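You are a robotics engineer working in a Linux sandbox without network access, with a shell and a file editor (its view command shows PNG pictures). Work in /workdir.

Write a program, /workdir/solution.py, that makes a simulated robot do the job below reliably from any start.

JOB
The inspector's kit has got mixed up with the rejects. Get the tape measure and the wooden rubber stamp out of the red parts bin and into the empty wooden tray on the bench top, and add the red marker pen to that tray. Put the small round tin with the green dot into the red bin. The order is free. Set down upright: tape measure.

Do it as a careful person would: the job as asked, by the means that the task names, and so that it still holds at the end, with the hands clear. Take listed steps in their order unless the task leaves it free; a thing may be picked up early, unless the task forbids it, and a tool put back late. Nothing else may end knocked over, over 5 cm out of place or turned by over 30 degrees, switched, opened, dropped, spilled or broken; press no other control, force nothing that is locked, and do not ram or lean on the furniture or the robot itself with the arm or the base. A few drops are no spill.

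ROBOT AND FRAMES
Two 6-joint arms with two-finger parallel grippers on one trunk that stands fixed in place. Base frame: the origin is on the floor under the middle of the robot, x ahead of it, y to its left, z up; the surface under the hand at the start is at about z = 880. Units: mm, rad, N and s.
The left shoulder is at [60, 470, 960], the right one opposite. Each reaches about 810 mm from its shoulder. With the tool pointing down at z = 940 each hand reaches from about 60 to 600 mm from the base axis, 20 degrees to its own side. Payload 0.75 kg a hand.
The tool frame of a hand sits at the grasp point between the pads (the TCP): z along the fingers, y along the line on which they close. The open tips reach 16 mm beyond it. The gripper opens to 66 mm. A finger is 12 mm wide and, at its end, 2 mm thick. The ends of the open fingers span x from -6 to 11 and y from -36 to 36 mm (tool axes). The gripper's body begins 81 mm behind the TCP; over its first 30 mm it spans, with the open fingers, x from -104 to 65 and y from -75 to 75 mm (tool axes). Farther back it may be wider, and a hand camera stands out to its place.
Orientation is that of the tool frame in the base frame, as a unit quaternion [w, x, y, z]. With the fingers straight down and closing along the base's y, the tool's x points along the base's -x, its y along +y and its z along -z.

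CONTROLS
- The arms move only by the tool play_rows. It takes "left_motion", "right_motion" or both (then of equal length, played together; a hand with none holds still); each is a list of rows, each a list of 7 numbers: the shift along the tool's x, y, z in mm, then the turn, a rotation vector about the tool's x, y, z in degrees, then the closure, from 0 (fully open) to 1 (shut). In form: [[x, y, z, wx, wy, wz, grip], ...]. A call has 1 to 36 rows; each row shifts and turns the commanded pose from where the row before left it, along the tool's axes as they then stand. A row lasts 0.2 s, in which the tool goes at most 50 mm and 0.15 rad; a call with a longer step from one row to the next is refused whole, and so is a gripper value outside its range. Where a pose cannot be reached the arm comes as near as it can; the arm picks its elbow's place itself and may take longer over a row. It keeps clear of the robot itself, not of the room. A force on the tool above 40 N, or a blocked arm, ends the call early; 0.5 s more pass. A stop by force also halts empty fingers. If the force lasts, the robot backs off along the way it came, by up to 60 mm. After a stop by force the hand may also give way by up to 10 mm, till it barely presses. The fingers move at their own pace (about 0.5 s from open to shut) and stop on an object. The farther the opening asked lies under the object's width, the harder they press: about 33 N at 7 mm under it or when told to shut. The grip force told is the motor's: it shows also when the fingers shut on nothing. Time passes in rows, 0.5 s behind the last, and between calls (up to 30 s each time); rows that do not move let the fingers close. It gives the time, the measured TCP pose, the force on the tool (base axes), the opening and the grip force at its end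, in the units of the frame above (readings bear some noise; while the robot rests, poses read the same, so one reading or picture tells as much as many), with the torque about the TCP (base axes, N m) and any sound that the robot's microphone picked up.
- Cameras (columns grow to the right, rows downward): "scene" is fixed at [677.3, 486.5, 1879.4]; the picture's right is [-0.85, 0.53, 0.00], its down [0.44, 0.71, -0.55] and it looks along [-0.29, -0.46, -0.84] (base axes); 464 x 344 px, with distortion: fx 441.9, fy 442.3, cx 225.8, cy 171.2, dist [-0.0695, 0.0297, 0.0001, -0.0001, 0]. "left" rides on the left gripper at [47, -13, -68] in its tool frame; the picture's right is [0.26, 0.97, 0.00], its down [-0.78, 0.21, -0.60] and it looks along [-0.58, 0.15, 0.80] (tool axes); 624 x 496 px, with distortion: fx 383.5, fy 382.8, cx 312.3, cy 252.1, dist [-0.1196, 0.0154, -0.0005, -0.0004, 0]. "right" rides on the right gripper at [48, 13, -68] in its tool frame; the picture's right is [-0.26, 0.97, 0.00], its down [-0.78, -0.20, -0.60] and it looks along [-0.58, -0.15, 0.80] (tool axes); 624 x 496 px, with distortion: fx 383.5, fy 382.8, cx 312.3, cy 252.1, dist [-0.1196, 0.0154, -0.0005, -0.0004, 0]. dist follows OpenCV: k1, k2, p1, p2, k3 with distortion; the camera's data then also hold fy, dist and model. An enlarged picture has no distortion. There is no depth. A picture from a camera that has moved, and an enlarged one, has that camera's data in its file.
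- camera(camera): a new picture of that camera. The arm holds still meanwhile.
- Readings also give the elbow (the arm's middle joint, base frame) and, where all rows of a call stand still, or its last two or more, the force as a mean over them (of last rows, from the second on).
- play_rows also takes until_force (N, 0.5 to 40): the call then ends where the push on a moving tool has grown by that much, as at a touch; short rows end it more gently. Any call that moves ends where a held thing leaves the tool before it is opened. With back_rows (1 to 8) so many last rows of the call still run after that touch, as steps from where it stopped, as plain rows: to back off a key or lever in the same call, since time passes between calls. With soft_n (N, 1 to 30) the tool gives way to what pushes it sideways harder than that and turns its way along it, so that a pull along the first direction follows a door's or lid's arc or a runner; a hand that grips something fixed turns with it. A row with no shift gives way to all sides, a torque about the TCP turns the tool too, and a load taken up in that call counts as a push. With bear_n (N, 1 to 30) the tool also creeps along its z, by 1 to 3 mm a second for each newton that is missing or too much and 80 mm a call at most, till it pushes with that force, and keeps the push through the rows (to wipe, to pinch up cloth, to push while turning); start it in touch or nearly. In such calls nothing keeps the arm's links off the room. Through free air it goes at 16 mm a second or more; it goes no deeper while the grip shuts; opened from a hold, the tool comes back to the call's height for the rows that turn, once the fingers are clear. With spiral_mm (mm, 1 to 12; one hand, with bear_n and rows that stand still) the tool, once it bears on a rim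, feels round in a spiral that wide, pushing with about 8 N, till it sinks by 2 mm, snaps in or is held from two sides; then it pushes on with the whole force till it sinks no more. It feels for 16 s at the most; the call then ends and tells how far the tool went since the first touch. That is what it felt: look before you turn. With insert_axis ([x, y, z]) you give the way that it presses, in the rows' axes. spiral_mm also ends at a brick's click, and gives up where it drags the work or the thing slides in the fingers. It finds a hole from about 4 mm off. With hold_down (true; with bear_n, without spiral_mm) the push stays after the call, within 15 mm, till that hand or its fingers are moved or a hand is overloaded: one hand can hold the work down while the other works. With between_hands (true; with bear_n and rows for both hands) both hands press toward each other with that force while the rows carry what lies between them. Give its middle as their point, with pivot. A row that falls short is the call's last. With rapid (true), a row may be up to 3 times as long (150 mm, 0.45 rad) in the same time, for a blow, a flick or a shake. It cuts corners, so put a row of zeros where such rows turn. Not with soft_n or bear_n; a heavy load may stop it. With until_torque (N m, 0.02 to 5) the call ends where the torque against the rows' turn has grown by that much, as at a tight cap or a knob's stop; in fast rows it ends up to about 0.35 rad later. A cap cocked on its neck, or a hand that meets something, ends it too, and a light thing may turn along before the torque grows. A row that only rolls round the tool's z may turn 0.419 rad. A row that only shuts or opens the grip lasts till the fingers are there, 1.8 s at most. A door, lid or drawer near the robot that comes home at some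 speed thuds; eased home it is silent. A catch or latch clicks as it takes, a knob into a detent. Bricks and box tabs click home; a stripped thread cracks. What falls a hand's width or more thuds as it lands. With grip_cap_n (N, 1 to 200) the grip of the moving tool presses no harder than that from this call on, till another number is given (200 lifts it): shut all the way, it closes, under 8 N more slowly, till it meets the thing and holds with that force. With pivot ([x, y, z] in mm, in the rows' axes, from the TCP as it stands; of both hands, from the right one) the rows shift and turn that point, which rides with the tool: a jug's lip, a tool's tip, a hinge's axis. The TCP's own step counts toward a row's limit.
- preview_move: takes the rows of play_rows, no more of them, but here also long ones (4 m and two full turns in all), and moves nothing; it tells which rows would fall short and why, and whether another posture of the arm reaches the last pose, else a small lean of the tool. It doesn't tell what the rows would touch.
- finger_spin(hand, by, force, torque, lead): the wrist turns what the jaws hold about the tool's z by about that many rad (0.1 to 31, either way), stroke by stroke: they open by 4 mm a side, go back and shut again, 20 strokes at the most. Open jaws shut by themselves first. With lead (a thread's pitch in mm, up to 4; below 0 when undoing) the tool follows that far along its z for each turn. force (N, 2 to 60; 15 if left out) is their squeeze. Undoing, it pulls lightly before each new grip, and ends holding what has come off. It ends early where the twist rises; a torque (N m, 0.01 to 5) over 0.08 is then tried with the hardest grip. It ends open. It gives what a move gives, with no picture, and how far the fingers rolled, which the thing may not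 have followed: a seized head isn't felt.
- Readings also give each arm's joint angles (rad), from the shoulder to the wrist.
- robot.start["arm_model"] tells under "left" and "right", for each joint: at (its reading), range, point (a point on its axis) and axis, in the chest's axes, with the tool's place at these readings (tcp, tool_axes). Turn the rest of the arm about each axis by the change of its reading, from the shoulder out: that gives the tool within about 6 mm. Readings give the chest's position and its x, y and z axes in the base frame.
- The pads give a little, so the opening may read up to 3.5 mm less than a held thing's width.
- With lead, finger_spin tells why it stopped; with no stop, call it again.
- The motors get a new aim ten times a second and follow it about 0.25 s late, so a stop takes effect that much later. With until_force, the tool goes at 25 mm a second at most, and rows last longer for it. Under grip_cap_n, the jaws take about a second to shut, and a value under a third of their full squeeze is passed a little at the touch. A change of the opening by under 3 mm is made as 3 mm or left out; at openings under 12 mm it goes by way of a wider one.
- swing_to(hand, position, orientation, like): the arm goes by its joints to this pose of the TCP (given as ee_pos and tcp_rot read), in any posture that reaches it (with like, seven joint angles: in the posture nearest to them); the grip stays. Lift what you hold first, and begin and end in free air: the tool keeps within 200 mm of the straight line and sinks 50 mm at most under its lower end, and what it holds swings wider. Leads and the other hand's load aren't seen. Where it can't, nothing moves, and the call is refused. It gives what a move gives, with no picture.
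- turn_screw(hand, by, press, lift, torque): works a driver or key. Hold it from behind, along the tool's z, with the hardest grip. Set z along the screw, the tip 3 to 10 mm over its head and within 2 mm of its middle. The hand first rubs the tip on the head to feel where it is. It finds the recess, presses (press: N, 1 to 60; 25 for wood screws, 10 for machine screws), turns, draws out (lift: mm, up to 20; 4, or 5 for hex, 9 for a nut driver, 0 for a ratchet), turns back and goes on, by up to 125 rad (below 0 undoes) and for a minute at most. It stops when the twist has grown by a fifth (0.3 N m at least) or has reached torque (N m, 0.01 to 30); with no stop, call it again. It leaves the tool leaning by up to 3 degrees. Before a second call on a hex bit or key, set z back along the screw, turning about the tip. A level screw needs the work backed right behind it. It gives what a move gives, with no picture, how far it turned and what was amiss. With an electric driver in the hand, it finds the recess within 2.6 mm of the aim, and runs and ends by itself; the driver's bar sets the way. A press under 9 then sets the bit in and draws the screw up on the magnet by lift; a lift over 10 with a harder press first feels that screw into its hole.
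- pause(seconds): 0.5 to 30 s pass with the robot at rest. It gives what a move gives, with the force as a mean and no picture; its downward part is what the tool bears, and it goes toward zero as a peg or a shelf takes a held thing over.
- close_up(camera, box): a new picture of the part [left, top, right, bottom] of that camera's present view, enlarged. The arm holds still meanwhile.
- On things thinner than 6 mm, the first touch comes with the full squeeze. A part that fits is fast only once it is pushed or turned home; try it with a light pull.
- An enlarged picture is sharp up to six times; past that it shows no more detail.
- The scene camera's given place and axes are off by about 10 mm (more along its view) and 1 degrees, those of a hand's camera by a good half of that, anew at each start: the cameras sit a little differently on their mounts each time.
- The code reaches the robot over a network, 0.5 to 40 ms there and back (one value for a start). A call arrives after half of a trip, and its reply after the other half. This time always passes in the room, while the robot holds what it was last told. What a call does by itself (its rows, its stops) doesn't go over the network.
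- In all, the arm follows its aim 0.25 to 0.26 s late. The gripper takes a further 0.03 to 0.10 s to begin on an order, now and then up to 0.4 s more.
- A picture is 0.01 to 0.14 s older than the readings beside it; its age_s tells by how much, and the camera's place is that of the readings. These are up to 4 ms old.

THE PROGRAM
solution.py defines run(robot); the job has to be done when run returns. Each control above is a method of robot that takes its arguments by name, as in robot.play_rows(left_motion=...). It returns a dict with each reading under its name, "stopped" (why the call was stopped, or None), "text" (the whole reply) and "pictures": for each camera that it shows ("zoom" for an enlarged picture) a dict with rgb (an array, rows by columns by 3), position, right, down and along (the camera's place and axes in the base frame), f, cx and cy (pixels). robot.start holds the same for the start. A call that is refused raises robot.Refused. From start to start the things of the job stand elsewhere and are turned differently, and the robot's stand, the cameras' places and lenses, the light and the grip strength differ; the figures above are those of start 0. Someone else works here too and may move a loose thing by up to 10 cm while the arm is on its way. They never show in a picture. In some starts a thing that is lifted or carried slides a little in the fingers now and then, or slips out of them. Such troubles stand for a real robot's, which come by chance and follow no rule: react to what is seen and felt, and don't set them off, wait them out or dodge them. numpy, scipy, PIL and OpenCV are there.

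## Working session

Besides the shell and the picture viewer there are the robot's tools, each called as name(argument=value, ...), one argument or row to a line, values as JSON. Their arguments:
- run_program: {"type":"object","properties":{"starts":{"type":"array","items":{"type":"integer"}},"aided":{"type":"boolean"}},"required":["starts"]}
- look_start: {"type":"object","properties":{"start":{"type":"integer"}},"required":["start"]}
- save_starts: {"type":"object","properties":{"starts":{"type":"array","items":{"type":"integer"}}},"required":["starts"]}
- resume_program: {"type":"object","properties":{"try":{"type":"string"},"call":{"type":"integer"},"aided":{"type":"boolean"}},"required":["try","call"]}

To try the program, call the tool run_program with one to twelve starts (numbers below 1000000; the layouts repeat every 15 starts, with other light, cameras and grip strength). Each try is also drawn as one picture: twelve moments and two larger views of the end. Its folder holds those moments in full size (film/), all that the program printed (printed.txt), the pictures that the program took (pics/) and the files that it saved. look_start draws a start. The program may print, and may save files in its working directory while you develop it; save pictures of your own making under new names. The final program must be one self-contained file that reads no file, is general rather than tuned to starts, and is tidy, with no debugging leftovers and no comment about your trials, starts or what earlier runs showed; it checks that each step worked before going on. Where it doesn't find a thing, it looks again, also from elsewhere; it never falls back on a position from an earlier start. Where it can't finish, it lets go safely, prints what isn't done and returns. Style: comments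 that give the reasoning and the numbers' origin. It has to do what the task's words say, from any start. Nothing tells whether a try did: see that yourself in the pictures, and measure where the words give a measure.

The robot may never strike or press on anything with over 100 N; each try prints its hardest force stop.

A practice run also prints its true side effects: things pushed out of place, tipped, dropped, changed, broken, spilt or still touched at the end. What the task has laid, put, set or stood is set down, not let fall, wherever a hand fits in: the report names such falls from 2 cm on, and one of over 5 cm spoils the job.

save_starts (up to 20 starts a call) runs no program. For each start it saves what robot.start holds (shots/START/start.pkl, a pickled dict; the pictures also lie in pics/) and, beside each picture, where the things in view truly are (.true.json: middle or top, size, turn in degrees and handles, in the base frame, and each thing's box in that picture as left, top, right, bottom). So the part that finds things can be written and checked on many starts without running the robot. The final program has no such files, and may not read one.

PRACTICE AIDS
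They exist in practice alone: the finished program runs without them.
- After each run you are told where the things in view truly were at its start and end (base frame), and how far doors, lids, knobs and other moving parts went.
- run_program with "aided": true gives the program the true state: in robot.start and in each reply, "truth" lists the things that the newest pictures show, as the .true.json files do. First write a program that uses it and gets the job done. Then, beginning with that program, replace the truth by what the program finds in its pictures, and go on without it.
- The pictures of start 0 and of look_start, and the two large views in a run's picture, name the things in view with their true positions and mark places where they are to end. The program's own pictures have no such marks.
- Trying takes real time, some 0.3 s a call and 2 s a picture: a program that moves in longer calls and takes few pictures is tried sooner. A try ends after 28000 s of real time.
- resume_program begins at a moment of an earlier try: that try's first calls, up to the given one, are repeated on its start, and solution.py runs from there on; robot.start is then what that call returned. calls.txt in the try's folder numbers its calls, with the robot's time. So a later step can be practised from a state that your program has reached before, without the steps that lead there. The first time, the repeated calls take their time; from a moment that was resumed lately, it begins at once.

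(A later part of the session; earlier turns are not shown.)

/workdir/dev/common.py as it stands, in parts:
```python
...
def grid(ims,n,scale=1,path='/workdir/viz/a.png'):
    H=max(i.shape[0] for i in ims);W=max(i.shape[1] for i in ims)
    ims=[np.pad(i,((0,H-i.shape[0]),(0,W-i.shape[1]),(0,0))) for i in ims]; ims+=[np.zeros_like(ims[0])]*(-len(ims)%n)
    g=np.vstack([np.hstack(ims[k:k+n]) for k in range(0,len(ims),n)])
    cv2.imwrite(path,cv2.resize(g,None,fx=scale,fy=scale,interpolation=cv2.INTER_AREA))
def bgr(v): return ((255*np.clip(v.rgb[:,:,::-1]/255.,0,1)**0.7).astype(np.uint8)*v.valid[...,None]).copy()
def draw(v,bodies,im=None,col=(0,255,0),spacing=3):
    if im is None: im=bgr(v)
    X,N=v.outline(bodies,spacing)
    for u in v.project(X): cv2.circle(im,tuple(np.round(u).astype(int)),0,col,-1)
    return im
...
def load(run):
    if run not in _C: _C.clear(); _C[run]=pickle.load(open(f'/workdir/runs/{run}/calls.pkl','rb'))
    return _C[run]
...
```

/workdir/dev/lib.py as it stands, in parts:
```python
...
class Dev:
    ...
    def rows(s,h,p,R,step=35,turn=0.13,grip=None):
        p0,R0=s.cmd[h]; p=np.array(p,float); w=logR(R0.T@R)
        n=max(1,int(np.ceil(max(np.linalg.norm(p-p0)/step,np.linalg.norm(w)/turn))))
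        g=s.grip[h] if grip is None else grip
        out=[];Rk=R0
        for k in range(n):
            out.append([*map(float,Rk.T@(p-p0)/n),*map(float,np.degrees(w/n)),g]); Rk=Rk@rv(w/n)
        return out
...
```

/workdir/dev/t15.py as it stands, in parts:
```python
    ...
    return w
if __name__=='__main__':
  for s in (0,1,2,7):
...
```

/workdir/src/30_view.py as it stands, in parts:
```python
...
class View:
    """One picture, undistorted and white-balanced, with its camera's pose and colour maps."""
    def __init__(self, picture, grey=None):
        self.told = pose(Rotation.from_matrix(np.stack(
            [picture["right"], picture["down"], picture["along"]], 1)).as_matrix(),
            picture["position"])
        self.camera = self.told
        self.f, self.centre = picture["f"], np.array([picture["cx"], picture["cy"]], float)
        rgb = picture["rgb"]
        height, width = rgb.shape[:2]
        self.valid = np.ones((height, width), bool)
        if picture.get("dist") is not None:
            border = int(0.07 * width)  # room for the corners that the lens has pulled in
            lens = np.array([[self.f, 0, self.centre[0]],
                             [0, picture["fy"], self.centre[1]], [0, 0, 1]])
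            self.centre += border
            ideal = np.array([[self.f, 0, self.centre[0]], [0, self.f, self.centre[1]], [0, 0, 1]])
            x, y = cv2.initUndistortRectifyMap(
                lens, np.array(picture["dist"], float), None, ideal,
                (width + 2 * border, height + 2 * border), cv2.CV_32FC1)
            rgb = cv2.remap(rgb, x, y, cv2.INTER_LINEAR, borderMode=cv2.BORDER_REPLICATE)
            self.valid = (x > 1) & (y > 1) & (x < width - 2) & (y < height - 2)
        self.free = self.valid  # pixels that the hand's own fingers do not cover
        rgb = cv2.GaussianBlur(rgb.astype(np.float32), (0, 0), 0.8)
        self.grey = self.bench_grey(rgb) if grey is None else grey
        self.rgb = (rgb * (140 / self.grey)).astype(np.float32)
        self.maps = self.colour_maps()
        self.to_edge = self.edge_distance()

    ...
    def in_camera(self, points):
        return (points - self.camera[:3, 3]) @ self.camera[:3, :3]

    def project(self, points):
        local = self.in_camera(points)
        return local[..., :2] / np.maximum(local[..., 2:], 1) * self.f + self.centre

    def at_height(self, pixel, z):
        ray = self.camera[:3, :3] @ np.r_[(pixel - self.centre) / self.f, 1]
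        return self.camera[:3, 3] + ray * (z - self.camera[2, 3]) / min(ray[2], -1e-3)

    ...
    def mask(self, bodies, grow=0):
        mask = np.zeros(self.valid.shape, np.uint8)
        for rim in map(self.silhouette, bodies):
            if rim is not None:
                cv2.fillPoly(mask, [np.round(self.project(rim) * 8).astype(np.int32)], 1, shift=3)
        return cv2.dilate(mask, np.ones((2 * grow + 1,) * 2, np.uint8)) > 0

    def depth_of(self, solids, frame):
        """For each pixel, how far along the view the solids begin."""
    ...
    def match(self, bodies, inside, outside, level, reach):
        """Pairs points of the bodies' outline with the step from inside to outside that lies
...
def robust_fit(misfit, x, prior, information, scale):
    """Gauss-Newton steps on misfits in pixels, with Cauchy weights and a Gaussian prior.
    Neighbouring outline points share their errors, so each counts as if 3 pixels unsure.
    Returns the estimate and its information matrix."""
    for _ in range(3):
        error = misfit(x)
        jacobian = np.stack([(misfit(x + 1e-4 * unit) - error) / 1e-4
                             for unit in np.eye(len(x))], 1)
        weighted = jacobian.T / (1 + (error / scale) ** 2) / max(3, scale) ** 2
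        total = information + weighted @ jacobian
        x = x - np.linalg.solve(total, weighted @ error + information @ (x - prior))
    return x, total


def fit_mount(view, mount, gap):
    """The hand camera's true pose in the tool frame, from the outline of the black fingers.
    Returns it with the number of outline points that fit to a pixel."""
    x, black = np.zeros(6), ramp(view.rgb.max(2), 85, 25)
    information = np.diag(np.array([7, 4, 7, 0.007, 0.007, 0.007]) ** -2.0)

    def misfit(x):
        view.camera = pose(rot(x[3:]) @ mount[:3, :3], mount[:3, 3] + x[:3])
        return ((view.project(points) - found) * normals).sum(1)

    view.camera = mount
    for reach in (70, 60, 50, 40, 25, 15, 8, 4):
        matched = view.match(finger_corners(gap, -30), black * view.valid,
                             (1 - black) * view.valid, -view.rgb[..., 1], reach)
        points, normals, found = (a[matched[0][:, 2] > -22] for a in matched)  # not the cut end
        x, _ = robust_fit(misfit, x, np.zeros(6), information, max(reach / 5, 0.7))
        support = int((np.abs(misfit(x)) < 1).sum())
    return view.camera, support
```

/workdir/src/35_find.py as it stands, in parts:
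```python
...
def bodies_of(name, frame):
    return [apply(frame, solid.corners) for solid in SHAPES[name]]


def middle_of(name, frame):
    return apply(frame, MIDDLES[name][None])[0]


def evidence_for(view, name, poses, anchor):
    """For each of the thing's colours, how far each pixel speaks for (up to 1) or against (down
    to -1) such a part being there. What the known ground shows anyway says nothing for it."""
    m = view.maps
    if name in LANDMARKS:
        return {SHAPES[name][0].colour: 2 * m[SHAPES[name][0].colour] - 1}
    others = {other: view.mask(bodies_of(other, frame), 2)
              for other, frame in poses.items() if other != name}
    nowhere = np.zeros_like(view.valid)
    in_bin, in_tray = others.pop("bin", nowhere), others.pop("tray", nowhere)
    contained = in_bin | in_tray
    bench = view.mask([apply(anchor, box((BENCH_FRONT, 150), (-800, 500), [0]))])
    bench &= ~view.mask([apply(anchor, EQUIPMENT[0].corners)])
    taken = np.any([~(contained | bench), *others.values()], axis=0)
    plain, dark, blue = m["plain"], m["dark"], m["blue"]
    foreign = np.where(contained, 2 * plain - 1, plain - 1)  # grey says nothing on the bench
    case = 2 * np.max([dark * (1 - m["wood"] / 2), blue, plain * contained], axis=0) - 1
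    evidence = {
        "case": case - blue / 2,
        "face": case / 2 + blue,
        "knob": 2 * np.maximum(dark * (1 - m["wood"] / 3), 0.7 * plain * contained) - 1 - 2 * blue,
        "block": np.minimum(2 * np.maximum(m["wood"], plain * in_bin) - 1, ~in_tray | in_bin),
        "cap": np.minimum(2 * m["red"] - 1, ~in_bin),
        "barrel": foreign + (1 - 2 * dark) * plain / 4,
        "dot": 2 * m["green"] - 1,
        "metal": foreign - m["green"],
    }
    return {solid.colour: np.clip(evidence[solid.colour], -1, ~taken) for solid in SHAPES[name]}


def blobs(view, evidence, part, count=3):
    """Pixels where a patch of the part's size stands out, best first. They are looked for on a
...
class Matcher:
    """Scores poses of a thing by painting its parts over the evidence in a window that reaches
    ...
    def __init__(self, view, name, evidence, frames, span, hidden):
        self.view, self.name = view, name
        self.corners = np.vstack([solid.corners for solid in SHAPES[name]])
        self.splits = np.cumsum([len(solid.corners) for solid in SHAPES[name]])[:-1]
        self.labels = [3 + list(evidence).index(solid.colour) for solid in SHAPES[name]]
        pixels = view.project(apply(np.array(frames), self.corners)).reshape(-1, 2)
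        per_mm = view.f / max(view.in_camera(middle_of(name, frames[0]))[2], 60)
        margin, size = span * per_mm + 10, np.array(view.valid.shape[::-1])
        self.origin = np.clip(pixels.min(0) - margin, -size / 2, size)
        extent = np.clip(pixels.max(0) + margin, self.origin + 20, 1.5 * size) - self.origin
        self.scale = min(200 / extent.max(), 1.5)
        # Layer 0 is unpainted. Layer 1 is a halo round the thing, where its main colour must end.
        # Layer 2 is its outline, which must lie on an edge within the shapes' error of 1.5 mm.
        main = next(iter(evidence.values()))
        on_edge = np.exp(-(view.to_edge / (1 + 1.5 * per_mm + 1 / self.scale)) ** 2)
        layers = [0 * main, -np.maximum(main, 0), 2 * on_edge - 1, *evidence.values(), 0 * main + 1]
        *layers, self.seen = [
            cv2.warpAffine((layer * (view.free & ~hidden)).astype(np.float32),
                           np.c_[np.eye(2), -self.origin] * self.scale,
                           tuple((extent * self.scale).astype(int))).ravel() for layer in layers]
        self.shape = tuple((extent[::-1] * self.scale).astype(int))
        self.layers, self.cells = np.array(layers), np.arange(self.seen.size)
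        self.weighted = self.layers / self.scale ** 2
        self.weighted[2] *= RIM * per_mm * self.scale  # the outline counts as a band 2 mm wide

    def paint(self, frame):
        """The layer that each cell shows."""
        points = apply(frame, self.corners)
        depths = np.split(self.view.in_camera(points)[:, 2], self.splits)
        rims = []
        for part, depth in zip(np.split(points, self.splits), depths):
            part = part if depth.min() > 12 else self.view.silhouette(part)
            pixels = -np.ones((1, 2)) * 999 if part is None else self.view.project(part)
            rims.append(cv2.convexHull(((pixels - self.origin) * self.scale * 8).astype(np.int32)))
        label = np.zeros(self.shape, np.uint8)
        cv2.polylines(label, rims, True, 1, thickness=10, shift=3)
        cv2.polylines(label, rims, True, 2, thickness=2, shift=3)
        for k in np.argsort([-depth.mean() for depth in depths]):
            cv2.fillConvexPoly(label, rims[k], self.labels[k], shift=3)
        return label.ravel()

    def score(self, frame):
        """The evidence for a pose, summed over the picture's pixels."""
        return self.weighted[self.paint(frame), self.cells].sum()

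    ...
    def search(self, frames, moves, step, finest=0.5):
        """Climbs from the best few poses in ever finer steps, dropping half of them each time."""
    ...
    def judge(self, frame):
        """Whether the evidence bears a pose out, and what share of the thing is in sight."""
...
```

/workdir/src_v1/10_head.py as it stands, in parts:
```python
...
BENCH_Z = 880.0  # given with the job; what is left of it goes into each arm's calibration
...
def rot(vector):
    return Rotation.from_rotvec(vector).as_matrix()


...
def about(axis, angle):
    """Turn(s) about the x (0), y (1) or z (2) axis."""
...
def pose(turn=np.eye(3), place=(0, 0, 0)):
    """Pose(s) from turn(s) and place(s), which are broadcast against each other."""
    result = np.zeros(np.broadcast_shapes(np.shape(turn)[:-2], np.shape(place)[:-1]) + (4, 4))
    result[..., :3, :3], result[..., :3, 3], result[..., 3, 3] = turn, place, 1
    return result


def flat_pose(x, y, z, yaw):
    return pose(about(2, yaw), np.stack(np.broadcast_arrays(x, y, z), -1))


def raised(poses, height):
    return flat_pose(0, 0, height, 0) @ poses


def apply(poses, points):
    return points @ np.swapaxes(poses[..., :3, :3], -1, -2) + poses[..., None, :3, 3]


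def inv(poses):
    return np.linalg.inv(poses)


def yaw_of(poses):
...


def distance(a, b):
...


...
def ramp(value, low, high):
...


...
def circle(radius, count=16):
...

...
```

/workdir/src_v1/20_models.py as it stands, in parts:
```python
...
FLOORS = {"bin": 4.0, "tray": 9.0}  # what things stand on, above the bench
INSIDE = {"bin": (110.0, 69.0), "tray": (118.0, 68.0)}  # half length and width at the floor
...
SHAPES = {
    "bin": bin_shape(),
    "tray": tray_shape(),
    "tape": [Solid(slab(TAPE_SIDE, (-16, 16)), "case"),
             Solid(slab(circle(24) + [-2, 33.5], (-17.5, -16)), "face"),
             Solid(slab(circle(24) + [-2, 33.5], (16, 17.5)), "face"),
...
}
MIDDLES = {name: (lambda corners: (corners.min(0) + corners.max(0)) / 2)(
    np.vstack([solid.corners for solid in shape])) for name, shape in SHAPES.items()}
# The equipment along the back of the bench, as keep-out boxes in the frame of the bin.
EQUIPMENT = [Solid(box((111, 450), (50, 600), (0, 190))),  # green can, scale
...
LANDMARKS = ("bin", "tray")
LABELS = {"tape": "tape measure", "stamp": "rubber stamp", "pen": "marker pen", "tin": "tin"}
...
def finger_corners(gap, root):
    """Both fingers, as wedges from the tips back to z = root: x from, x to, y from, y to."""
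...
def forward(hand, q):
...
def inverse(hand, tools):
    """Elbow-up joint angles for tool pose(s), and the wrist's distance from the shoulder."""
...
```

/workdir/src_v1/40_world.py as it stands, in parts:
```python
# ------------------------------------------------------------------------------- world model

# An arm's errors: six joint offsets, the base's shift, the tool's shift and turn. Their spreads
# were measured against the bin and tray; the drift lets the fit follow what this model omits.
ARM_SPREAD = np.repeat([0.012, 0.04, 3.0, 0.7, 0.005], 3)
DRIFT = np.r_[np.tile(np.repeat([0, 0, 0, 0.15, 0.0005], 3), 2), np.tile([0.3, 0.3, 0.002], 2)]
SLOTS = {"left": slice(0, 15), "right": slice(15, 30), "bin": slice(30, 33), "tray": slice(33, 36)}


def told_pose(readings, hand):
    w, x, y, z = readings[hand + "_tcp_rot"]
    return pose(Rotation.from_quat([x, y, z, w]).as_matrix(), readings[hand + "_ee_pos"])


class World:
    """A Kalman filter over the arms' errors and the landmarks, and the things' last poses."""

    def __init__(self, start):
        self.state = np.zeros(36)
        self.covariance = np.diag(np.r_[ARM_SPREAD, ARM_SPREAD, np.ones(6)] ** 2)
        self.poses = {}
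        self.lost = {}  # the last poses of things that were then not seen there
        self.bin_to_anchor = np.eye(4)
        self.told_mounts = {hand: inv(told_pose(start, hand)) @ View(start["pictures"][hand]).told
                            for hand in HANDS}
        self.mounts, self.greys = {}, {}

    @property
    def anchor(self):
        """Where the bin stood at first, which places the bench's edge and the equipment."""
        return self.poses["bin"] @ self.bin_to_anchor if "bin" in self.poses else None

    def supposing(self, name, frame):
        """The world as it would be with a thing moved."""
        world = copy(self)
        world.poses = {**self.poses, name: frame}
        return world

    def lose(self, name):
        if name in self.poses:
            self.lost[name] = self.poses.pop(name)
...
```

```bash
cd /workdir; df -h . | tail -1; python3 dev/ds.py 012 013 >/dev/null; python3 - <<'E'
p='src/20_models.py'; s=open(p).read()
s=s.replace('''# The equipment along the back''','''# The ways in which a thing can come to rest after a fall, besides standing on its foot.
FALLEN = {"tape": [about(0, np.pi / 2), about(0, -np.pi / 2)],
          "stamp": [about(0, np.pi / 2), about(1, 1.88)],  # on the block's side; on its end and knob
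          "tin": [about(0, np.pi)]}
# The equipment along the back''')
open(p,'w').write(s)
open('src/40_world.py','w').write('''# ------------------------------------------------------------------------------- world model

# An arm's errors: six joint offsets, the base's shift, the tool's shift and turn. Their spreads
# were measured against the bin and tray; the drift lets the fit follow what this model omits.
ARM_SPREAD = np.repeat([0.012, 0.04, 3.0, 0.7, 0.005], 3)
DRIFT = np.r_[np.tile(np.repeat([0, 0, 0, 0.15, 0.0005], 3), 2), np.tile([0.3, 0.3, 0.002], 2)]
SLOTS = {"left": slice(0, 15), "right": slice(15, 30), "bin": slice(30, 33), "tray": slice(33, 36)}


def told_pose(readings, hand):
    w, x, y, z = readings[hand + "_tcp_rot"]
    return pose(Rotation.from_quat([x, y, z, w]).as_matrix(), readings[hand + "_ee_pos"])


class World:
    """A Kalman filter over the arms' errors and the landmarks, and the things' last poses."""

    def __init__(self):
        self.state = np.zeros(36)
        self.covariance = np.diag(np.r_[ARM_SPREAD, ARM_SPREAD, np.ones(6)] ** 2)
        self.poses = {}
        self.lost = {}  # the last poses of things that were then not seen there
        self.bin_to_anchor = np.eye(4)
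        self.mounts, self.greys = {}, {}

    @property
    def last_poses(self):
        return {**self.lost, **self.poses}

    @property
    def anchor(self):
        """Where the bin stood at first, which places the bench's edge and the equipment."""
        return self.last_poses["bin"] @ self.bin_to_anchor if "bin" in self.last_poses else None

    def supposing(self, name, frame):
        """The world as it would be with a thing moved."""
        world = copy(self)
        world.poses = {**self.poses, name: frame}
        return world

    def lose(self, name):
        if name in self.poses:
            self.lost[name] = self.poses.pop(name)

    def settle(self, name, frame):
        """Sets a pose. What lies in a container goes along with it."""
        for other in LABELS:
            if other in self.poses and self.container_of(other, self.poses[other]) == name:
                self.poses[other] = frame @ inv(self.last_poses[name]) @ self.poses[other]
        self.poses[name] = frame
        self.lost.pop(name, None)

    def container_of(self, name, frame):
        """The container that the middle of a thing in this pose is over, if any."""
        for container in LANDMARKS:
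            if container in self.last_poses:
                local = middle_of(name, inv(self.last_poses[container]) @ frame)
                if (np.abs(local[:2]) < INSIDE[container]).all():
                    return container
        return None

    def resting(self, name, frame):
        """The pose, moved up or down on to what lies under it."""
        if name in LANDMARKS:
            return frame
        floor = BENCH_Z + FLOORS.get(self.container_of(name, frame), 0)
        return raised(frame, floor - apply(frame, CORNERS[name])[:, 2].min())

    # Calibration

    def true_tool(self, hand, told, state=None):
        error = (self.state if state is None else state)[SLOTS[hand]]
        return (pose(place=error[6:9]) @ forward(hand, inverse(hand, told)[0] + error[:6])
                @ pose(rot(error[12:]), error[9:12]))

    def told_tool(self, hand, true):
        error = self.state[SLOTS[hand]]
        bare = pose(place=-error[6:9]) @ true @ inv(pose(rot(error[12:]), error[9:12]))
        return forward(hand, inverse(hand, bare)[0] - error[:6])

    def camera(self, view, state=None):
        return self.true_tool(view.hand, view.told_tool, state) @ self.mounts[view.hand]

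    def landmark(self, name, state):
        x, y, yaw = state[SLOTS[name]]
        return flat_pose(x, y, BENCH_Z, yaw)

    def observe(self, hand, picture, told_tool, gap, load):
        """Turns a hand camera's picture into a calibrated view, and learns from it. The load is
        the bodies that the hand holds, in the tool frame."""
        view = View(picture, self.greys.get(hand))
        view.hand, view.told_tool = hand, told_tool
        if hand not in self.mounts:
            self.mounts[hand] = fit_mount(view, inv(told_tool) @ view.camera, gap)
            self.greys[hand] = view.grey
        view.camera = self.mounts[hand]
        view.free = view.valid & ~view.mask(finger_corners(gap, -55), 4)
        view.covered = view.mask(load, 30)
        prior = self.state, self.covariance + np.diag(DRIFT ** 2)
        self.calibrate(view, *prior)
        for name in LANDMARKS:
            if name in self.poses and self.has_moved(view, name):
                self.lose(name)
        if not all(name in self.poses for name in LANDMARKS):
            self.state, self.covariance = prior
            view.camera = self.camera(view)
            self.find_landmarks(view)
            self.calibrate(view, self.state, self.covariance)
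        return view

    def find_landmarks(self, view):
        """Enters the missing landmarks that the view shows, as about 25 mm and 0.1 rad unsure."""
        for name in LANDMARKS:
            frame = None if name in self.poses else self.find(view, name)
            if frame is not None:
                slot = SLOTS[name]
                self.state[slot] = [*frame[:2, 3], yaw_of(frame)]
                self.covariance[slot], self.covariance[:, slot] = 0, 0
                self.covariance[slot, slot] = np.diag([25, 25, 0.1]) ** 2
                if name == "bin" and self.anchor is not None:
                    self.bin_to_anchor = inv(frame) @ self.anchor
                self.settle(name, frame)

    def has_moved(self, view, name):
        """Whether the landmark's colour fits much better elsewhere: by a twentieth of its area
        in the picture, and by more than a shadow or a highlight can account for."""
        known = self.poses[name]
        area = (view.mask(bodies_of(name, known)) & view.free).sum()
        matcher = self.matcher(view, name, [known], 110)
        gain = matcher.search([known], self.slides(name), 24, 6).score - matcher.score(known)
        self.gain = gain, area
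        return gain > 2000 + 0.05 * area

    def spread(self, view, names):
        """How unsure it is, in pixels, where the landmarks show in the view."""
        def pixels(state):
            view.camera = self.camera(view, state)
            return np.concatenate([view.project(self.landmark(name, state)[:3, 3] + [0, 0, 30])
                                   for name in names])

        moved = np.array([pixels(self.state + column)
                          for column in np.linalg.cholesky(self.covariance).T * 0.01])
        return 100 * np.linalg.norm(moved - pixels(self.state), axis=0).max()

    def calibrate(self, view, state, covariance):
        """Fits the state, from this prior, to the landmarks' outlines, from coarse to fine."""
        def misfit(state):
            view.camera = self.camera(view, state)
            return np.concatenate([
                ((view.project(apply(self.landmark(name, state), points)) - found) * normals).sum(1)
                for name, (points, normals, found) in matches.items()])

        def adopt(state, covariance):
            self.state, self.covariance = state, covariance
            view.camera = self.camera(view)
            for name in set(LANDMARKS) & set(self.poses):
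                self.settle(name, self.landmark(name, state))

        adopt(state, covariance)
        names = [name for name in LANDMARKS if name in self.poses
                 and (view.mask(bodies_of(name, self.poses[name])) & view.free).sum() > 2000]
        if not names:
            return
        red, wood, rgb = view.maps["red"], view.maps["wood"], view.rgb
        clear = view.free & ~view.covered & ~view.mask(
            [body for name in LABELS if name in self.poses
             for body in bodies_of(name, self.poses[name])], 3)
        # Where the two overlap in the picture, the step between them is the nearer one's edge.
        nearer = min(names, key=lambda name: distance(self.poses[name], view.camera))
        steps = {"bin": (red * clear, (1 - red) * (1 - wood * (nearer == "tray")) * clear,
                         rgb[..., 0] - rgb[..., 1]),
                 "tray": (wood * clear, (1 - wood) * (1 - red) * ramp(rgb.max(2), 35, 55) * clear,
                          rgb[..., 0] - rgb[..., 2])}
        widest = 4 + 3 * self.spread(view, names)
        for reach in [r for r in (60, 45, 30, 20, 13, 8, 5, 4) if r < 1.6 * widest]:
            view.camera, matches = self.camera(view), {}
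            for name in names:
                points, normals, found = view.match(bodies_of(name, self.poses[name]),
                                                    *steps[name], reach)
                matches[name] = apply(inv(self.poses[name]), points), normals, found
            fitted, information = robust_fit(misfit, self.state, state, np.linalg.inv(covariance),
                                             max(reach / 5, 1.0))
            self.fit = misfit(fitted)
            adopt(fitted, np.linalg.inv(information))

    # Things

    def matcher(self, view, name, frames, span, evidence=None):
        """A matcher that leaves out the pixels where something else stands in front."""
        hidden, depth = view.covered.copy(), view.in_camera(middle_of(name, frames[0]))[2]
        if name in LANDMARKS:  # the other one is known by its colour
            hidden |= view.maps["wood" if name == "bin" else "red"] > 0.5
            hidden |= view.mask([body for other in LABELS if other in self.last_poses
                                 for body in bodies_of(other, self.last_poses[other])], 2)
        else:
            for other in set(self.poses) - {name}:
                walls = SHAPES[other][other in LANDMARKS:]  # a floor hides nothing
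                hidden |= view.depth_of(walls, self.poses[other]) < depth
        evidence = evidence or evidence_for(view, name, self.poses, self.anchor)
        return Matcher(view, name, evidence, frames, span, hidden)

    def slides(self, name):
        """The ways in which a resting thing can move: along x, along y, round its main part."""
        def shift(direction):
            return lambda frame, step: self.resting(name, pose(place=step * direction) @ frame)

        def turn(frame, step):
            pivot = pose(place=apply(frame, SHAPES[name][0].corners).mean(0))
            return self.resting(name, pivot @ flat_pose(0, 0, 0, step / 70) @ inv(pivot) @ frame)

        return [shift(np.array([1, 0, 0])), shift(np.array([0, 1, 0])), turn][:3 - (name == "tin")]

    def sight(self, view, name):
        """Updates a thing's pose from a view, and tells whether the view shows the thing.
        A thing whose place is in plain sight and empty counts as lost until it is found."""
        if name in self.poses:
            known = self.poses[name]
            matcher = self.matcher(view, name, [known], 25)
            share = matcher.judge(known).share
            verdict = matcher.search([known], self.slides(name), 8)
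            if verdict.holds and min(share, verdict.share) > 0.25:
                self.poses[name] = verdict.frame
                return True
            if share < 0.6:
                return False
            self.lose(name)
        frame = self.find(view, name)
        if frame is not None:
            self.settle(name, frame)
        return frame is not None

    def find(self, view, name):
        """The thing's pose, if it shows anywhere on the bench in this view."""
        evidence = evidence_for(view, name, self.poses, self.anchor)
        stances = [np.eye(3)] + FALLEN.get(name, []) * (name in self.lost)
        yaws = np.arange(1 if name == "tin" else 12) * np.pi / 6
        turns = pose(np.concatenate([about(2, yaws) @ stance for stance in stances]))
        step, verdicts = 32 if name in LANDMARKS else 8, []
        for colour in evidence:
            part = next(solid for solid in SHAPES[name] if solid.colour == colour)
            for pixel in blobs(view, evidence[colour], part):
                frames = []
                for frame in turns:
                    frame = self.resting(name, raised(frame, BENCH_Z))
                    centre = apply(frame, part.corners).mean(0)
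                    shift = view.at_height(pixel, centre[2]) - centre
                    frames.append(self.resting(name, pose(place=shift) @ frame))
                verdicts.append(self.matcher(view, name, frames, 3 * step, evidence).search(
                    frames, self.slides(name), step, 2))
        for verdict in sorted(verdicts, key=lambda verdict: -verdict.score)[:3]:
            verdict = self.matcher(view, name, [verdict.frame], step, evidence).search(
                [verdict.frame], self.slides(name), 4)
            if verdict.holds and verdict.share > 0.45:
                return verdict.frame
        return None


''')
p='src/20_models.py'; s=open(p).read()
s=s.replace('''MIDDLES = {name: (lambda corners: (corners.min(0) + corners.max(0)) / 2)(
    np.vstack([solid.corners for solid in shape])) for name, shape in SHAPES.items()}
''','''CORNERS = {name: np.vstack([solid.corners for solid in shape]) for name, shape in SHAPES.items()}
MIDDLES = {name: (corners.min(0) + corners.max(0)) / 2 for name, corners in CORNERS.items()}
''')
open(p,'w').write(s)
p='src/30_view.py'; s=open(p).read()
s=s.replace('''        self.told = pose(Rotation.from_matrix(np.stack(
            [picture["right"], picture["down"], picture["along"]], 1)).as_matrix(),
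            picture["position"])
        self.camera = self.told
''','''        axes = np.stack([picture["right"], picture["down"], picture["along"]], 1)
        self.camera = pose(Rotation.from_matrix(axes).as_matrix(), picture["position"])
''')
s=s.replace('''        self.free = self.valid  # pixels that the hand's own fingers do not cover
''','''        self.free = self.valid  # pixels that the hand's own fingers do not cover
        self.covered = np.zeros_like(self.valid)  # pixels that the hand's load may cover
''')
s=s.replace('''    """The hand camera's true pose in the tool frame, from the outline of the black fingers.
    Returns it with the number of outline points that fit to a pixel."""''','''    """The hand camera's true pose in the tool frame, from the outline of the black fingers."""''')
s=s.replace('''        support = int((np.abs(misfit(x)) < 1).sum())
    return view.camera, support
''','''        misfit(x)
    return view.camera
''')
open(p,'w').write(s)
p='src/35_find.py'; s=open(p).read()
s=s.replace('''        self.corners = np.vstack([solid.corners for solid in SHAPES[name]])
''','').replace('self.corners))','CORNERS[name]))').replace('points = apply(frame, self.corners)','points = apply(frame, CORNERS[self.name])')
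open(p,'w').write(s)
E
cat >> dev/common.py <<'E'

def records(pattern='*'):
    for f in sorted(glob.glob(f'/workdir/ds/{pattern}.pkl')): yield from pickle.load(open(f,'rb'))
def record(run,n): return [r for r in records(run) if r['n']==n][0]
def revive(r,load=True):
    w=World(); w.__dict__.update(pickle.loads(r['world'])); h=r['hand']; w.lost=dict(w.lost)
    v=View(r['pic'],w.greys[h]); v.hand=h; v.gap=r['gap']
    v.told_tool=v.camera@inv(w.told_mounts[h]) if hasattr(w,'told_mounts') else w.told
    v.camera=w.mounts[h]; v.free=v.valid&~v.mask(finger_corners(r['gap'],-55),4)
    c=getattr(w,'carrying',None)
    if c and load: v.covered=v.mask(bodies_of(c[1],inv(c[3])),30)
    v.camera=w.camera(v); return w,v
def true_frame(w,name,t):
    c,yaw,tilt,fz=t
    if tilt>8 and name!='pen': return None
    f=flat_pose(c[0],c[1],880.,np.radians(yaw+90*(name in LANDMARKS))); f=w.resting(name,f)
    return f if abs(middle_of(name,f)[2]-c[2])<5 else None
E
cat > dev/e1.py <<'E'
"""scene camera: landmarks"""
from common import *
import json
def check(tag,pic,T):
    w=World(); v=View(pic); t0=time.time(); log=[]
    old=Matcher.judge
    def j(s,f): r=old(s,f); log.append((s.name,f[:2,3].round(),round(r.score),r.holds,round(r.share,2),s.means.round(2))); return r
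    Matcher.judge=j; w.find_landmarks(v); Matcher.judge=old
    out=[]
    for n in LANDMARKS:
        if n in w.poses: out.append(f"{n} {(w.poses[n][:2,3]-T[n][0][:2]).round()} {(np.degrees(yaw_of(w.poses[n]))-T[n][1])%180-90:.0f} {[l for l in log if l[0]==n][-1][-2:]}" if n in T else n+'?')
        else: out.append(f'NO {n} {[l[1:] for l in log if l[0]==n]}')
    print(tag,*out,f'{time.time()-t0:.1f}s'); im=bgr(v)
    for n,f in w.poses.items(): draw(v,bodies_of(n,f),im,spacing=2)
    return im
ims=[]
for f in sorted(glob.glob('/workdir/ds/*.pkl')):
    run=f.split('/')[-1][:-4]; R=pickle.load(open(f,'rb')); T={}
    for r in R[::-1]: T.update(r['truth'])
    ims.append(check(run,load(run)[0][2]['pictures']['scene'],T))
grid(ims,6,0.5)
E
cd dev && python3 e1.py
```

```text
/dev/vda        252G  3.2G   78G   4% /
010_start0 bin [15. -1.] -1 (np.float64(0.97), array([-0.  ,  0.37,  0.78,  0.  ,  0.97])) tray [19.  9.] -1 (np.float64(0.72), array([-0.05,  0.66,  0.81,  0.  ,  0.72])) 0.5s
010_start1 bin [4. 8.] 0 (np.float64(0.99), array([-0.02,  0.61,  0.89,  0.  ,  0.99])) tray [2. 6.] -1 (np.float64(1.0), array([-0.02,  0.69,  0.73,  0.  ,  1.  ])) 0.4s
010_start10 bin [ 2. 13.] -1 (np.float64(0.98), array([-0.19,  0.56,  0.88,  0.  ,  0.98])) tray [ 4. 11.] -1 (np.float64(1.0), array([-0.01,  0.72,  0.78,  0.  ,  1.  ])) 0.4s
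010_start14 bin [ -5. -20.] 1 (np.float64(1.0), array([-0.13,  0.54,  0.88,  0.  ,  1.  ])) tray [ -8. -24.] 0 (np.float64(1.0), array([-0.  ,  0.59,  0.6 ,  0.  ,  1.  ])) 0.4s
010_start2 bin [20. -3.] 0 (np.float64(0.98), array([-0.03,  0.47,  0.86,  0.  ,  0.98])) tray [14. -2.] -1 (np.float64(1.0), array([-0.01,  0.28,  0.7 ,  0.  ,  1.  ])) 0.6s
010_start3 bin [ 0. 12.] 1 (np.float64(1.0), array([-0.06,  0.71,  0.95,  0.  ,  1.  ])) tray [6. 8.] 0 (np.float64(1.0), array([-0.  ,  0.6 ,  0.72,  0.  ,  1.  ])) 0.7s
012_start15 bin [  9. -42.] -18 (np.float64(0.84), array([-0.19,  0.31,  0.71,  0.  ,  0.84])) tray [ 9. -8.] -3 (np.float64(0.8), array([-0.02,  0.37,  0.78,  0.  ,  0.8 ])) 0.6s
012_start16 bin [-12.  -2.] 1 (np.float64(0.98), array([-0.  ,  0.17,  0.76,  0.  ,  0.98])) tray [-10.  -2.] 1 (np.float64(1.0), array([0.  , 0.64, 0.8 , 0.  , 1.  ])) 0.4s
012_start17 bin [12. 20.] 1 (np.float64(0.98), array([-0.09,  0.62,  0.8 ,  0.  ,  0.98])) tray [ 8. 16.] -1 (np.float64(1.0), array([-0.02,  0.54,  0.8 ,  0.  ,  1.  ])) 0.7s
012_start18 bin [ 5. -9.] -1 (np.float64(0.99), array([-0.07,  0.77,  0.91,  0.  ,  0.99])) tray [  3. -12.] -1 (np.float64(1.0), array([-0.02,  0.67,  0.72,  0.  ,  1.  ])) 0.5s
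012_start19 bin [-4.  2.] 0 (np.float64(0.98), array([-0.  ,  0.65,  0.9 ,  0.  ,  0.98])) tray [-0. 12.] 1 (np.float64(0.61), array([-0.04,  0.62,  0.91,  0.  ,  0.61])) 0.6s
012_start20 bin [-8. 21.] -1 (np.float64(1.0), array([-0.04,  0.57,  0.86,  0.  ,  1.  ])) tray [-11.  26.] 0 (np.float64(1.0), array([-0.01,  0.62,  0.82,  0.  ,  1.  ])) 0.4s
012_start26 bin [-3. 14.] 2 (np.float64(1.0), array([-0.12,  0.7 ,  0.84,  0.  ,  1.  ])) tray [-7.  8.] -1 (np.float64(1.0), array([-0.03,  0.68,  0.8 ,  0.  ,  1.  ])) 0.5s
012_start29 bin [19.  6.] 1 (np.float64(0.98), array([-0.  ,  0.63,  0.84,  0.  ,  0.98])) tray [22.  6.] 2 (np.float64(0.99), array([-0.  ,  0.28,  0.87,  0.  ,  0.99])) 0.6s
013_start16 bin [-12.  -2.] 1 (np.float64(0.98), array([-0.  ,  0.17,  0.76,  0.  ,  0.98])) tray [-10.  -2.] 1 (np.float64(1.0), array([0.  , 0.64, 0.8 , 0.  , 1.  ])) 0.4s
013_start30 bin [  6. -20.] 1 (np.float64(0.99), array([-0.  ,  0.5 ,  0.81,  0.  ,  0.99])) tray [ 12. -22.] -0 (np.float64(0.67), array([-0.02,  0.7 ,  0.83,  0.  ,  0.67])) 0.5s
013_start31 bin [14. -0.] -1 (np.float64(0.99), array([-0.  ,  0.41,  0.85,  0.  ,  0.99])) tray [8. 2.] -2 (np.float64(1.0), array([-0.  ,  0.67,  0.73,  0.  ,  1.  ])) 0.3s
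013_start32 bin [11. -4.] -1 (np.float64(1.0), array([-0.03,  0.47,  0.83,  0.  ,  1.  ])) tray [ 6. -4.] -0 (np.float64(0.98), array([-0.01,  0.68,  0.68,  0.  ,  0.98])) 0.7s
013_start33 bin [-27. -30.] -76 (np.float64(0.93), array([-0.11,  0.23,  0.65,  0.  ,  0.93])) tray [-9. -6.] -2 (np.float64(0.75), array([-0.  ,  0.73,  0.8 ,  0.  ,  0.75])) 0.6s
013_start34 bin [  8. -46.] -33 (np.float64(0.83), array([-0.18,  0.18,  0.64,  0.  ,  0.83])) tray [14.  8.] 0 (np.float64(0.7), array([-0.  ,  0.76,  0.73,  0.  ,  0.7 ])) 0.5s
013_start35 bin [ 10. -22.] -0 (np.float64(0.99), array([-0.01,  0.46,  0.7 ,  0.  ,  0.99])) tray [ 20. -18.] 1 (np.float64(0.5), array([-0.  ,  0.74,  0.82,  0.  ,  0.5 ])) 0.6s
013_start36 bin [-34. -57.] -31 (np.float64(0.86), array([-0.16,  0.07,  0.56,  0.  ,  0.86])) tray [-59.  34.] -82 (np.float64(0.48), array([-0.12,  0.6 ,  0.7 ,  0.  ,  0.48])) 0.4s
```

```bash
cd /workdir; python3 - <<'E'
p='src/40_world.py'; s=open(p).read()
s=s.replace('''        if name in LANDMARKS:  # the other one is known by its colour
            hidden |= view.maps["wood" if name == "bin" else "red"] > 0.5
            hidden |= view.mask([body for other in LABELS if other in self.last_poses
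                                 for body in bodies_of(other, self.last_poses[other])], 2)
        else:
            for other in set(self.poses) - {name}:
                walls = SHAPES[other][other in LANDMARKS:]  # a floor hides nothing
                hidden |= view.depth_of(walls, self.poses[other]) < depth
''','''        for other in set(self.poses) - {name}:
            walls = SHAPES[other][other in LANDMARKS:]  # a floor hides nothing
            hidden |= view.depth_of(walls, self.poses[other]) < depth + 100 * (
                name in LANDMARKS and other in LABELS)
        if name == "tray":  # the bin may not be known yet
            hidden |= view.maps["red"] > 0.5
''')
open(p,'w').write(s)
E
cd dev; sed -i 's/{\[l for l in log if l\[0\]==n\]\[-1\]\[-2:\]}/{[l for l in log if l[0]==n][-1][-1][1:]}/' e1.py; python3 e1.py
```

```text
010_start0 bin [13. -1.] 0 [0.43 0.73 0.   1.  ] tray [15.  9.] -1 [0.51 0.85 0.   0.69] 0.4s
010_start1 bin [4. 8.] 0 [0.61 0.87 0.   1.  ] tray [2. 6.] -1 [0.69 0.73 0.   1.  ] 0.3s
010_start10 bin [ 2. 13.] -1 [0.56 0.85 0.   1.  ] tray [ 4. 11.] -1 [0.72 0.78 0.   1.  ] 0.4s
010_start14 bin [ -5. -20.] 1 [0.54 0.88 0.   1.  ] tray [ -8. -24.] 0 [0.59 0.6  0.   1.  ] 0.5s
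010_start2 bin [20. -3.] 0 [0.47 0.82 0.   1.  ] tray [14. -2.] -1 [0.28 0.7  0.   1.  ] 0.6s
010_start3 bin [-2. 11.] 0 [0.71 0.95 0.   1.  ] tray [6. 8.] 0 [0.6  0.72 0.   1.  ] 0.7s
012_start15 bin [  9. -16.] 0 [0.46 0.58 0.   1.  ] tray [ 8. -8.] -2 [0.36 0.8  0.   0.78] 0.5s
012_start16 bin [-12.  -1.] 1 [0.3  0.72 0.   1.  ] tray [-10.  -2.] 1 [0.64 0.8  0.   1.  ] 0.5s
012_start17 bin [12. 20.] 1 [0.62 0.77 0.   1.  ] tray [ 8. 16.] -1 [0.54 0.8  0.   1.  ] 0.6s
012_start18 bin [ 5. -9.] -1 [0.77 0.88 0.   1.  ] tray [  3. -12.] -1 [0.67 0.72 0.   1.  ] 0.5s
012_start19 bin [-3.  4.] 0 [0.59 0.87 0.   1.  ] tray [-0. 12.] 1 [0.62 0.93 0.   0.59] 0.6s
012_start20 bin [-8. 21.] -1 [0.57 0.86 0.   1.  ] tray [-11.  26.] 0 [0.64 0.82 0.   1.  ] 0.4s
012_start26 bin [-3. 14.] 2 [0.7  0.84 0.   1.  ] tray [-7.  8.] -1 [0.68 0.8  0.   1.  ] 0.4s
012_start29 bin [19.  5.] 0 [0.6 0.8 0.  1. ] tray [22.  6.] 2 [0.28 0.87 0.   0.99] 0.6s
013_start16 bin [-12.  -1.] 1 [0.3  0.72 0.   1.  ] tray [-10.  -2.] 1 [0.64 0.8  0.   1.  ] 0.5s
013_start30 bin [  6. -20.] 1 [0.5  0.79 0.   1.  ] tray [ 12. -22.] -0 [0.7  0.83 0.   0.67] 0.5s
013_start31 bin [14. -0.] -1 [0.41 0.82 0.   1.  ] tray [8. 2.] -2 [0.67 0.73 0.   1.  ] 0.3s
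013_start32 bin [11. -4.] -1 [0.47 0.83 0.   1.  ] tray [ 6. -4.] -0 [0.68 0.68 0.   0.98] 0.7s
013_start33 bin [-20. -10.] 0 [0.35 0.57 0.   1.  ] tray [-9. -6.] -2 [0.73 0.81 0.   0.74] 0.5s
013_start34 bin [ 9. -8.] 2 [0.35 0.5  0.   1.  ] tray [14.  8.] 0 [0.76 0.75 0.   0.69] 0.5s
013_start35 bin [ 10. -20.] 1 [0.48 0.69 0.   1.  ] tray [ 20. -18.] 1 [0.74 0.83 0.   0.5 ] 0.6s
013_start36 bin [-23. -22.] -3 [0.29 0.44 0.   1.  ] tray [-59.  36.] -82 [0.65 0.75 0.   0.46] 0.4s
```

```bash
cd /workdir/dev; cat > t18.py <<'E'
from common import *
ims=[]
for run in ['013_start36','013_start34','013_start33']:
    w=World(); v=View(load(run)[0][2]['pictures']['scene']); w.find_landmarks(v); im=bgr(v)
    for n,f in w.poses.items(): draw(v,bodies_of(n,f),im,spacing=3)
    c=v.project(w.poses['bin'][:3,3]).astype(int); sl=np.s_[max(c[1]-90,0):c[1]+70,max(c[0]-110,0):c[0]+90]
    ims+=[im[sl],(np.dstack([v.maps['wood'],v.maps['wood'],v.maps['red']])*255).astype(np.uint8)[sl]]
grid([cv2.resize(i,None,fx=2,fy=2) for i in ims[::2]+ims[1::2]],3,1)
E
python3 t18.py
```

```text
(no output)
```

View /workdir/viz/a.png

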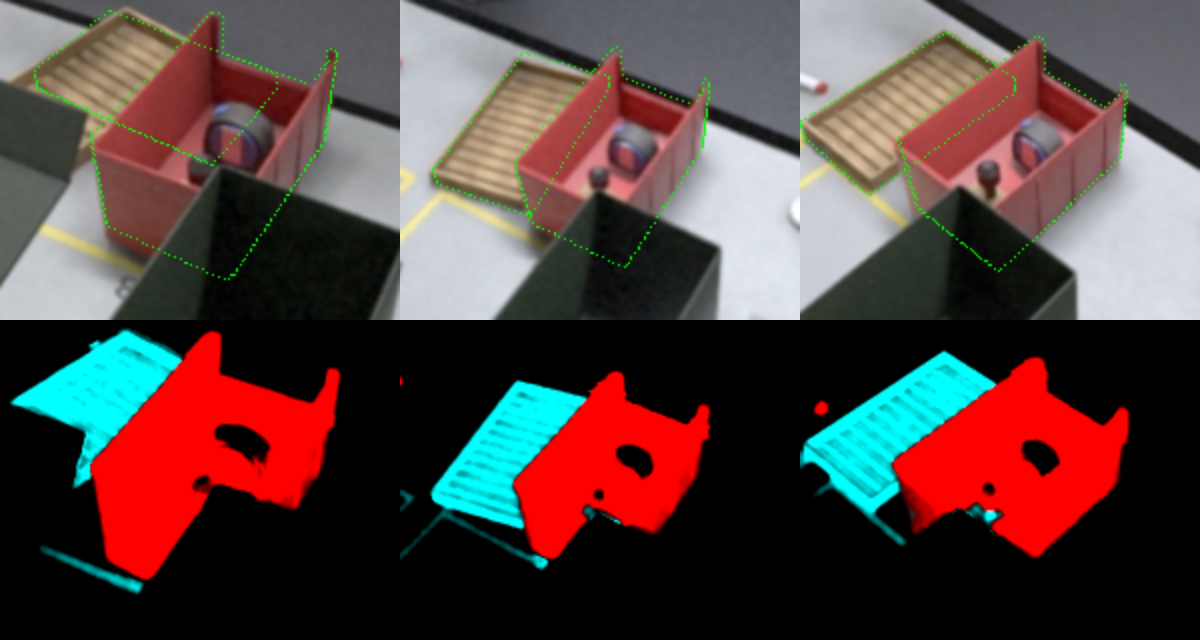

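```bash
cd /workdir/dev; cat > e2.py <<'E'
"""track / neg / find over the labelled looks"""
from common import *
import cat
from multiprocessing import Pool
cv2.setNumThreads(1)
MODES=sys.argv[1].split(','); PAT=sys.argv[2] if len(sys.argv)>2 else '*'
old=Matcher.judge
def j(s,f): r=old(s,f); Matcher.last=s.means; return r
Matcher.judge=j
def one(f):
    R=pickle.load(open(f,'rb')); out=[]; rng=np.random.default_rng(0); first={}; last={}
    for r in R:
        for n,t in r['truth'].items(): first.setdefault(n,t); last[n]=t
    for r in R:
        w,v=revive(r); T=r['truth']
        if not all(n in w.poses and n in T and np.linalg.norm(w.poses[n][:2,3]-T[n][0][:2])<15 for n in LANDMARKS): continue
        off=np.mean([w.poses[n][:2,3]-T[n][0][:2] for n in LANDMARKS],0); c=getattr(w,'carrying',None)
        if r['gap']<60 and not c: continue
        shift=pose(place=[*off,0]); F={n:true_frame(w,n,T[n]) for n in LABELS if n in T and not (c and c[1]==n)}
        F={n:shift@f for n,f in F.items() if f is not None}
        base={n:w.poses[n] for n in LANDMARKS}
        for n,f in F.items():
            base[n]=w.poses[n] if n in w.poses and distance(w.poses[n],f)<15 else f
        for n,f in F.items():
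            w.poses=dict(base); w.lost={}; rng_mm=distance(f,v.camera); key=(r['run'],r['n'],n,w.container_of(n,f),round(rng_mm))
            vis=(v.mask(bodies_of(n,f))&v.free).sum()>50
            m=w.matcher(v,n,[f],25) if vis else None; share=m.judge(f).share if vis else 0
            def err(g): 
                a=np.degrees(yaw_of(g)-yaw_of(f)); P={'stamp':180,'tin':1e-9}.get(n,360)
                return np.linalg.norm(middle_of(n,g)-middle_of(n,f)),abs((a+P/2)%P-P/2),g[2,2]
            if 'track' in MODES and share>0.2:
                p=w.resting(n,f@flat_pose(*rng.normal(0,3,2),0,rng.normal(0,0.08))); vd=w.matcher(v,n,[p],25).search([p],w.slides(n),8)
                out.append(('track',*key,share,vd.holds,vd.share,Matcher.last,err(vd.frame)))
            if 'neg' in MODES:
                for t in (first[n],last[n]):
                    g=true_frame(w,n,t)
                    if g is None or distance(g,f)<60: continue
                    g=shift@g
                    if (v.mask(bodies_of(n,g))&v.free).sum()<50: continue
                    m=w.matcher(v,n,[g],25); s0=m.judge(g).share
                    if s0>0.2:
                        vd=m.search([g],w.slides(n),8); out.append(('neg',*key[:3],w.container_of(n,g),round(distance(g,v.camera)),s0,vd.holds,vd.share,Matcher.last,err(vd.frame)))
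            if 'find' in MODES and rng.random()<0.35:
                w.lose(n); t0=time.time(); Matcher.last=np.zeros(5); g=w.find(v,n)
                out.append(('find',*key,share,g is not None,time.time()-t0,Matcher.last,err(g) if g is not None else (0,0,0)))
    return out
if __name__=='__main__':
    with Pool(2) as P: res=sum(P.map(one,sorted(glob.glob(f'/workdir/ds/{PAT}.pkl')),1),[])
    pickle.dump(res,open('/workdir/dev/res_'+'_'.join(MODES)+'.pkl','wb')); print(len(res))
E
cat > e2r.py <<'E'
import pickle,sys,numpy as np
np.set_printoptions(suppress=True,linewidth=200,precision=2)
res=pickle.load(open(sys.argv[1],'rb'))
for n in ('tape','stamp','pen','tin'):
  for g in ('bin','tray',None):
    for mode in ('track','neg'):
        R=[r for r in res if r[0]==mode and r[3]==n and r[4]==g and min(r[6],r[8])>0.3]
        if not R: continue
        M=np.array([r[9] for r in R]); E=np.array([r[10] for r in R]); q=(2,10,50) if mode=='track' else (50,90,98)
        print(n,g,mode,len(R),f'holds {np.mean([r[7] for r in R]):.2f}','edges',np.percentile(M[:,1],q),'main',np.percentile(M[:,2],q),'rest',np.percentile(M[:,3],q),*(('err',np.percentile(E[:,0],(50,95)).round(),np.percentile(E[:,1],(50,95)).round()) if mode=='track' else ()))
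E
time OMP_NUM_THREADS=1 OPENBLAS_NUM_THREADS=1 python3 e2.py track,neg && python3 e2r.py res_track_neg.pkl
```

```text
1493
tape bin track 123 holds 1.00 edges [0.42 0.63 0.77] main [0.45 0.6  0.86] rest [0.27 0.45 0.89] err [2. 9.] [ 2. 12.]
tape bin neg 41 holds 0.63 edges [0.24 0.61 0.73] main [0.06 0.37 0.47] rest [0.   0.11 0.19]
tape tray track 60 holds 1.00 edges [0.51 0.67 0.8 ] main [0.42 0.6  0.86] rest [0.07 0.38 0.95] err [2. 5.] [3. 9.]
tape tray neg 26 holds 0.38 edges [0.25 0.73 0.82] main [-0.04  0.4   0.56] rest [-0.05  0.02  0.07]
tape None track 26 holds 1.00 edges [0.48 0.53 0.69] main [-0.02  0.15  0.59] rest [0.1  0.51 0.73] err [3. 9.] [ 2. 13.]
tape None neg 1 holds 1.00 edges [0.38 0.38 0.38] main [0.1 0.1 0.1] rest [0. 0. 0.]
stamp bin track 104 holds 1.00 edges [0.62 0.67 0.77] main [0.46 0.61 0.81] rest [0.09 0.25 0.56] err [2. 6.] [2. 7.]
stamp bin neg 12 holds 0.17 edges [0.13 0.65 0.67] main [-0.09  0.15  0.2 ] rest [-0.83 -0.13 -0.06]
stamp tray track 71 holds 0.99 edges [0.63 0.69 0.77] main [0.26 0.42 0.6 ] rest [-0.17 -0.12 -0.02] err [2. 7.] [ 4. 24.]
stamp tray neg 56 holds 0.48 edges [0.46 0.62 0.68] main [-0.11  0.15  0.29] rest [0.   0.03 0.21]
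stamp None track 24 holds 1.00 edges [0.38 0.57 0.77] main [0.57 0.66 0.76] rest [-0.13 -0.1   0.65] err [2. 4.] [2. 8.]
stamp None neg 2 holds 1.00 edges [0.69 0.79 0.81] main [0. 0. 0.] rest [0. 0. 0.]
pen tray track 136 holds 0.96 edges [0.66 0.76 0.84] main [-0.42  0.65  0.9 ] rest [0.35 0.78 0.92] err [ 2. 10.] [1. 4.]
pen tray neg 28 holds 0.00 edges [0.4  0.73 0.78] main [-1.   -0.93 -0.8 ] rest [-0.98  0.3   0.42]
pen None track 98 holds 0.98 edges [0.61 0.67 0.79] main [0.44 0.75 0.89] rest [0.09 0.14 0.2 ] err [ 4. 11.] [1. 3.]
pen None neg 56 holds 0.00 edges [-0.99 -0.51  0.33] main [-1.   -0.82  0.  ] rest [0.25 0.31 0.42]
tin bin track 42 holds 1.00 edges [0.34 0.39 0.5 ] main [0.46 0.65 0.81] rest [0.36 0.42 0.49] err [2. 4.] [0. 0.]
tin bin neg 1 holds 0.00 edges [0.01 0.01 0.01] main [-1. -1. -1.] rest [-0.95 -0.95 -0.95]
tin None track 139 holds 0.99 edges [0.11 0.25 0.56] main [-0.02  0.66  0.87] rest [-0.02 -0.01 -0.01] err [3. 8.] [0. 0.]
tin None neg 11 holds 0.00 edges [-1.   -1.   -0.97] main [-1.   -1.   -0.99] rest [0.   0.   0.13]
real	1m48.740s
user	3m25.514s
sys	0m1.160s
```

```bash
cd /workdir; python3 - <<'E'
p='src/35_find.py'; s=open(p).read()
s=s.replace("(1 + 1.5 * per_mm + 1 / self.scale)","(0.7 + 0.8 * per_mm + 0.7 / self.scale)")
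s=s.replace('''    plain, dark, blue = m["plain"], m["dark"], m["blue"]
''','''    plain, blue = m["plain"], m["blue"]
    dark = m["dark"] * (1 - 0.4 * np.maximum(m["red"], m["wood"]))  # not just ground in shadow
''').replace('dark * (1 - m["wood"] / 2)','dark').replace('dark * (1 - m["wood"] / 3)','dark')
open(p,'w').write(s)
E
cd dev; cat > e2p.py <<'E'
import pickle,sys,numpy as np,cv2
res=pickle.load(open(sys.argv[1],'rb')); rows=[]
for a,b in ((2,1),(2,3),(2,0)):
    ims=[]
    for n in ('tape','stamp','pen','tin'):
        im=np.full((320,320,3),255,np.uint8)
        for t in (-0.5,0,0.5): k=int(160+150*t); cv2.line(im,(k,0),(k,319),(200,200,200)); cv2.line(im,(0,k),(319,k),(200,200,200))
        for r in res:
            if r[3]==n and min(r[6],r[8])>0.3 and r[0]!='find':
                col={'bin':(0,0,220),'tray':(0,150,0),None:(220,0,0)}[r[4]]; p=(int(160+150*r[9][a]),int(160-150*r[9][b]))
                cv2.circle(im,p,2,col,-1) if r[0]=='track' else cv2.drawMarker(im,p,col,cv2.MARKER_TILTED_CROSS,7)
        cv2.putText(im,f"{n} x=main y={['halo','edges','main','rest'][b]}",(4,14),0,0.45,(0,0,0)); cv2.rectangle(im,(0,0),(319,319),(0,0,0)); ims.append(im)
    rows.append(np.hstack(ims))
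cv2.imwrite('/workdir/viz/a.png',np.vstack(rows))
E
export OMP_NUM_THREADS=1 OPENBLAS_NUM_THREADS=1; python3 e2.py track,neg && python3 e2p.py res_track_neg.pkl
```

```text
1493
```

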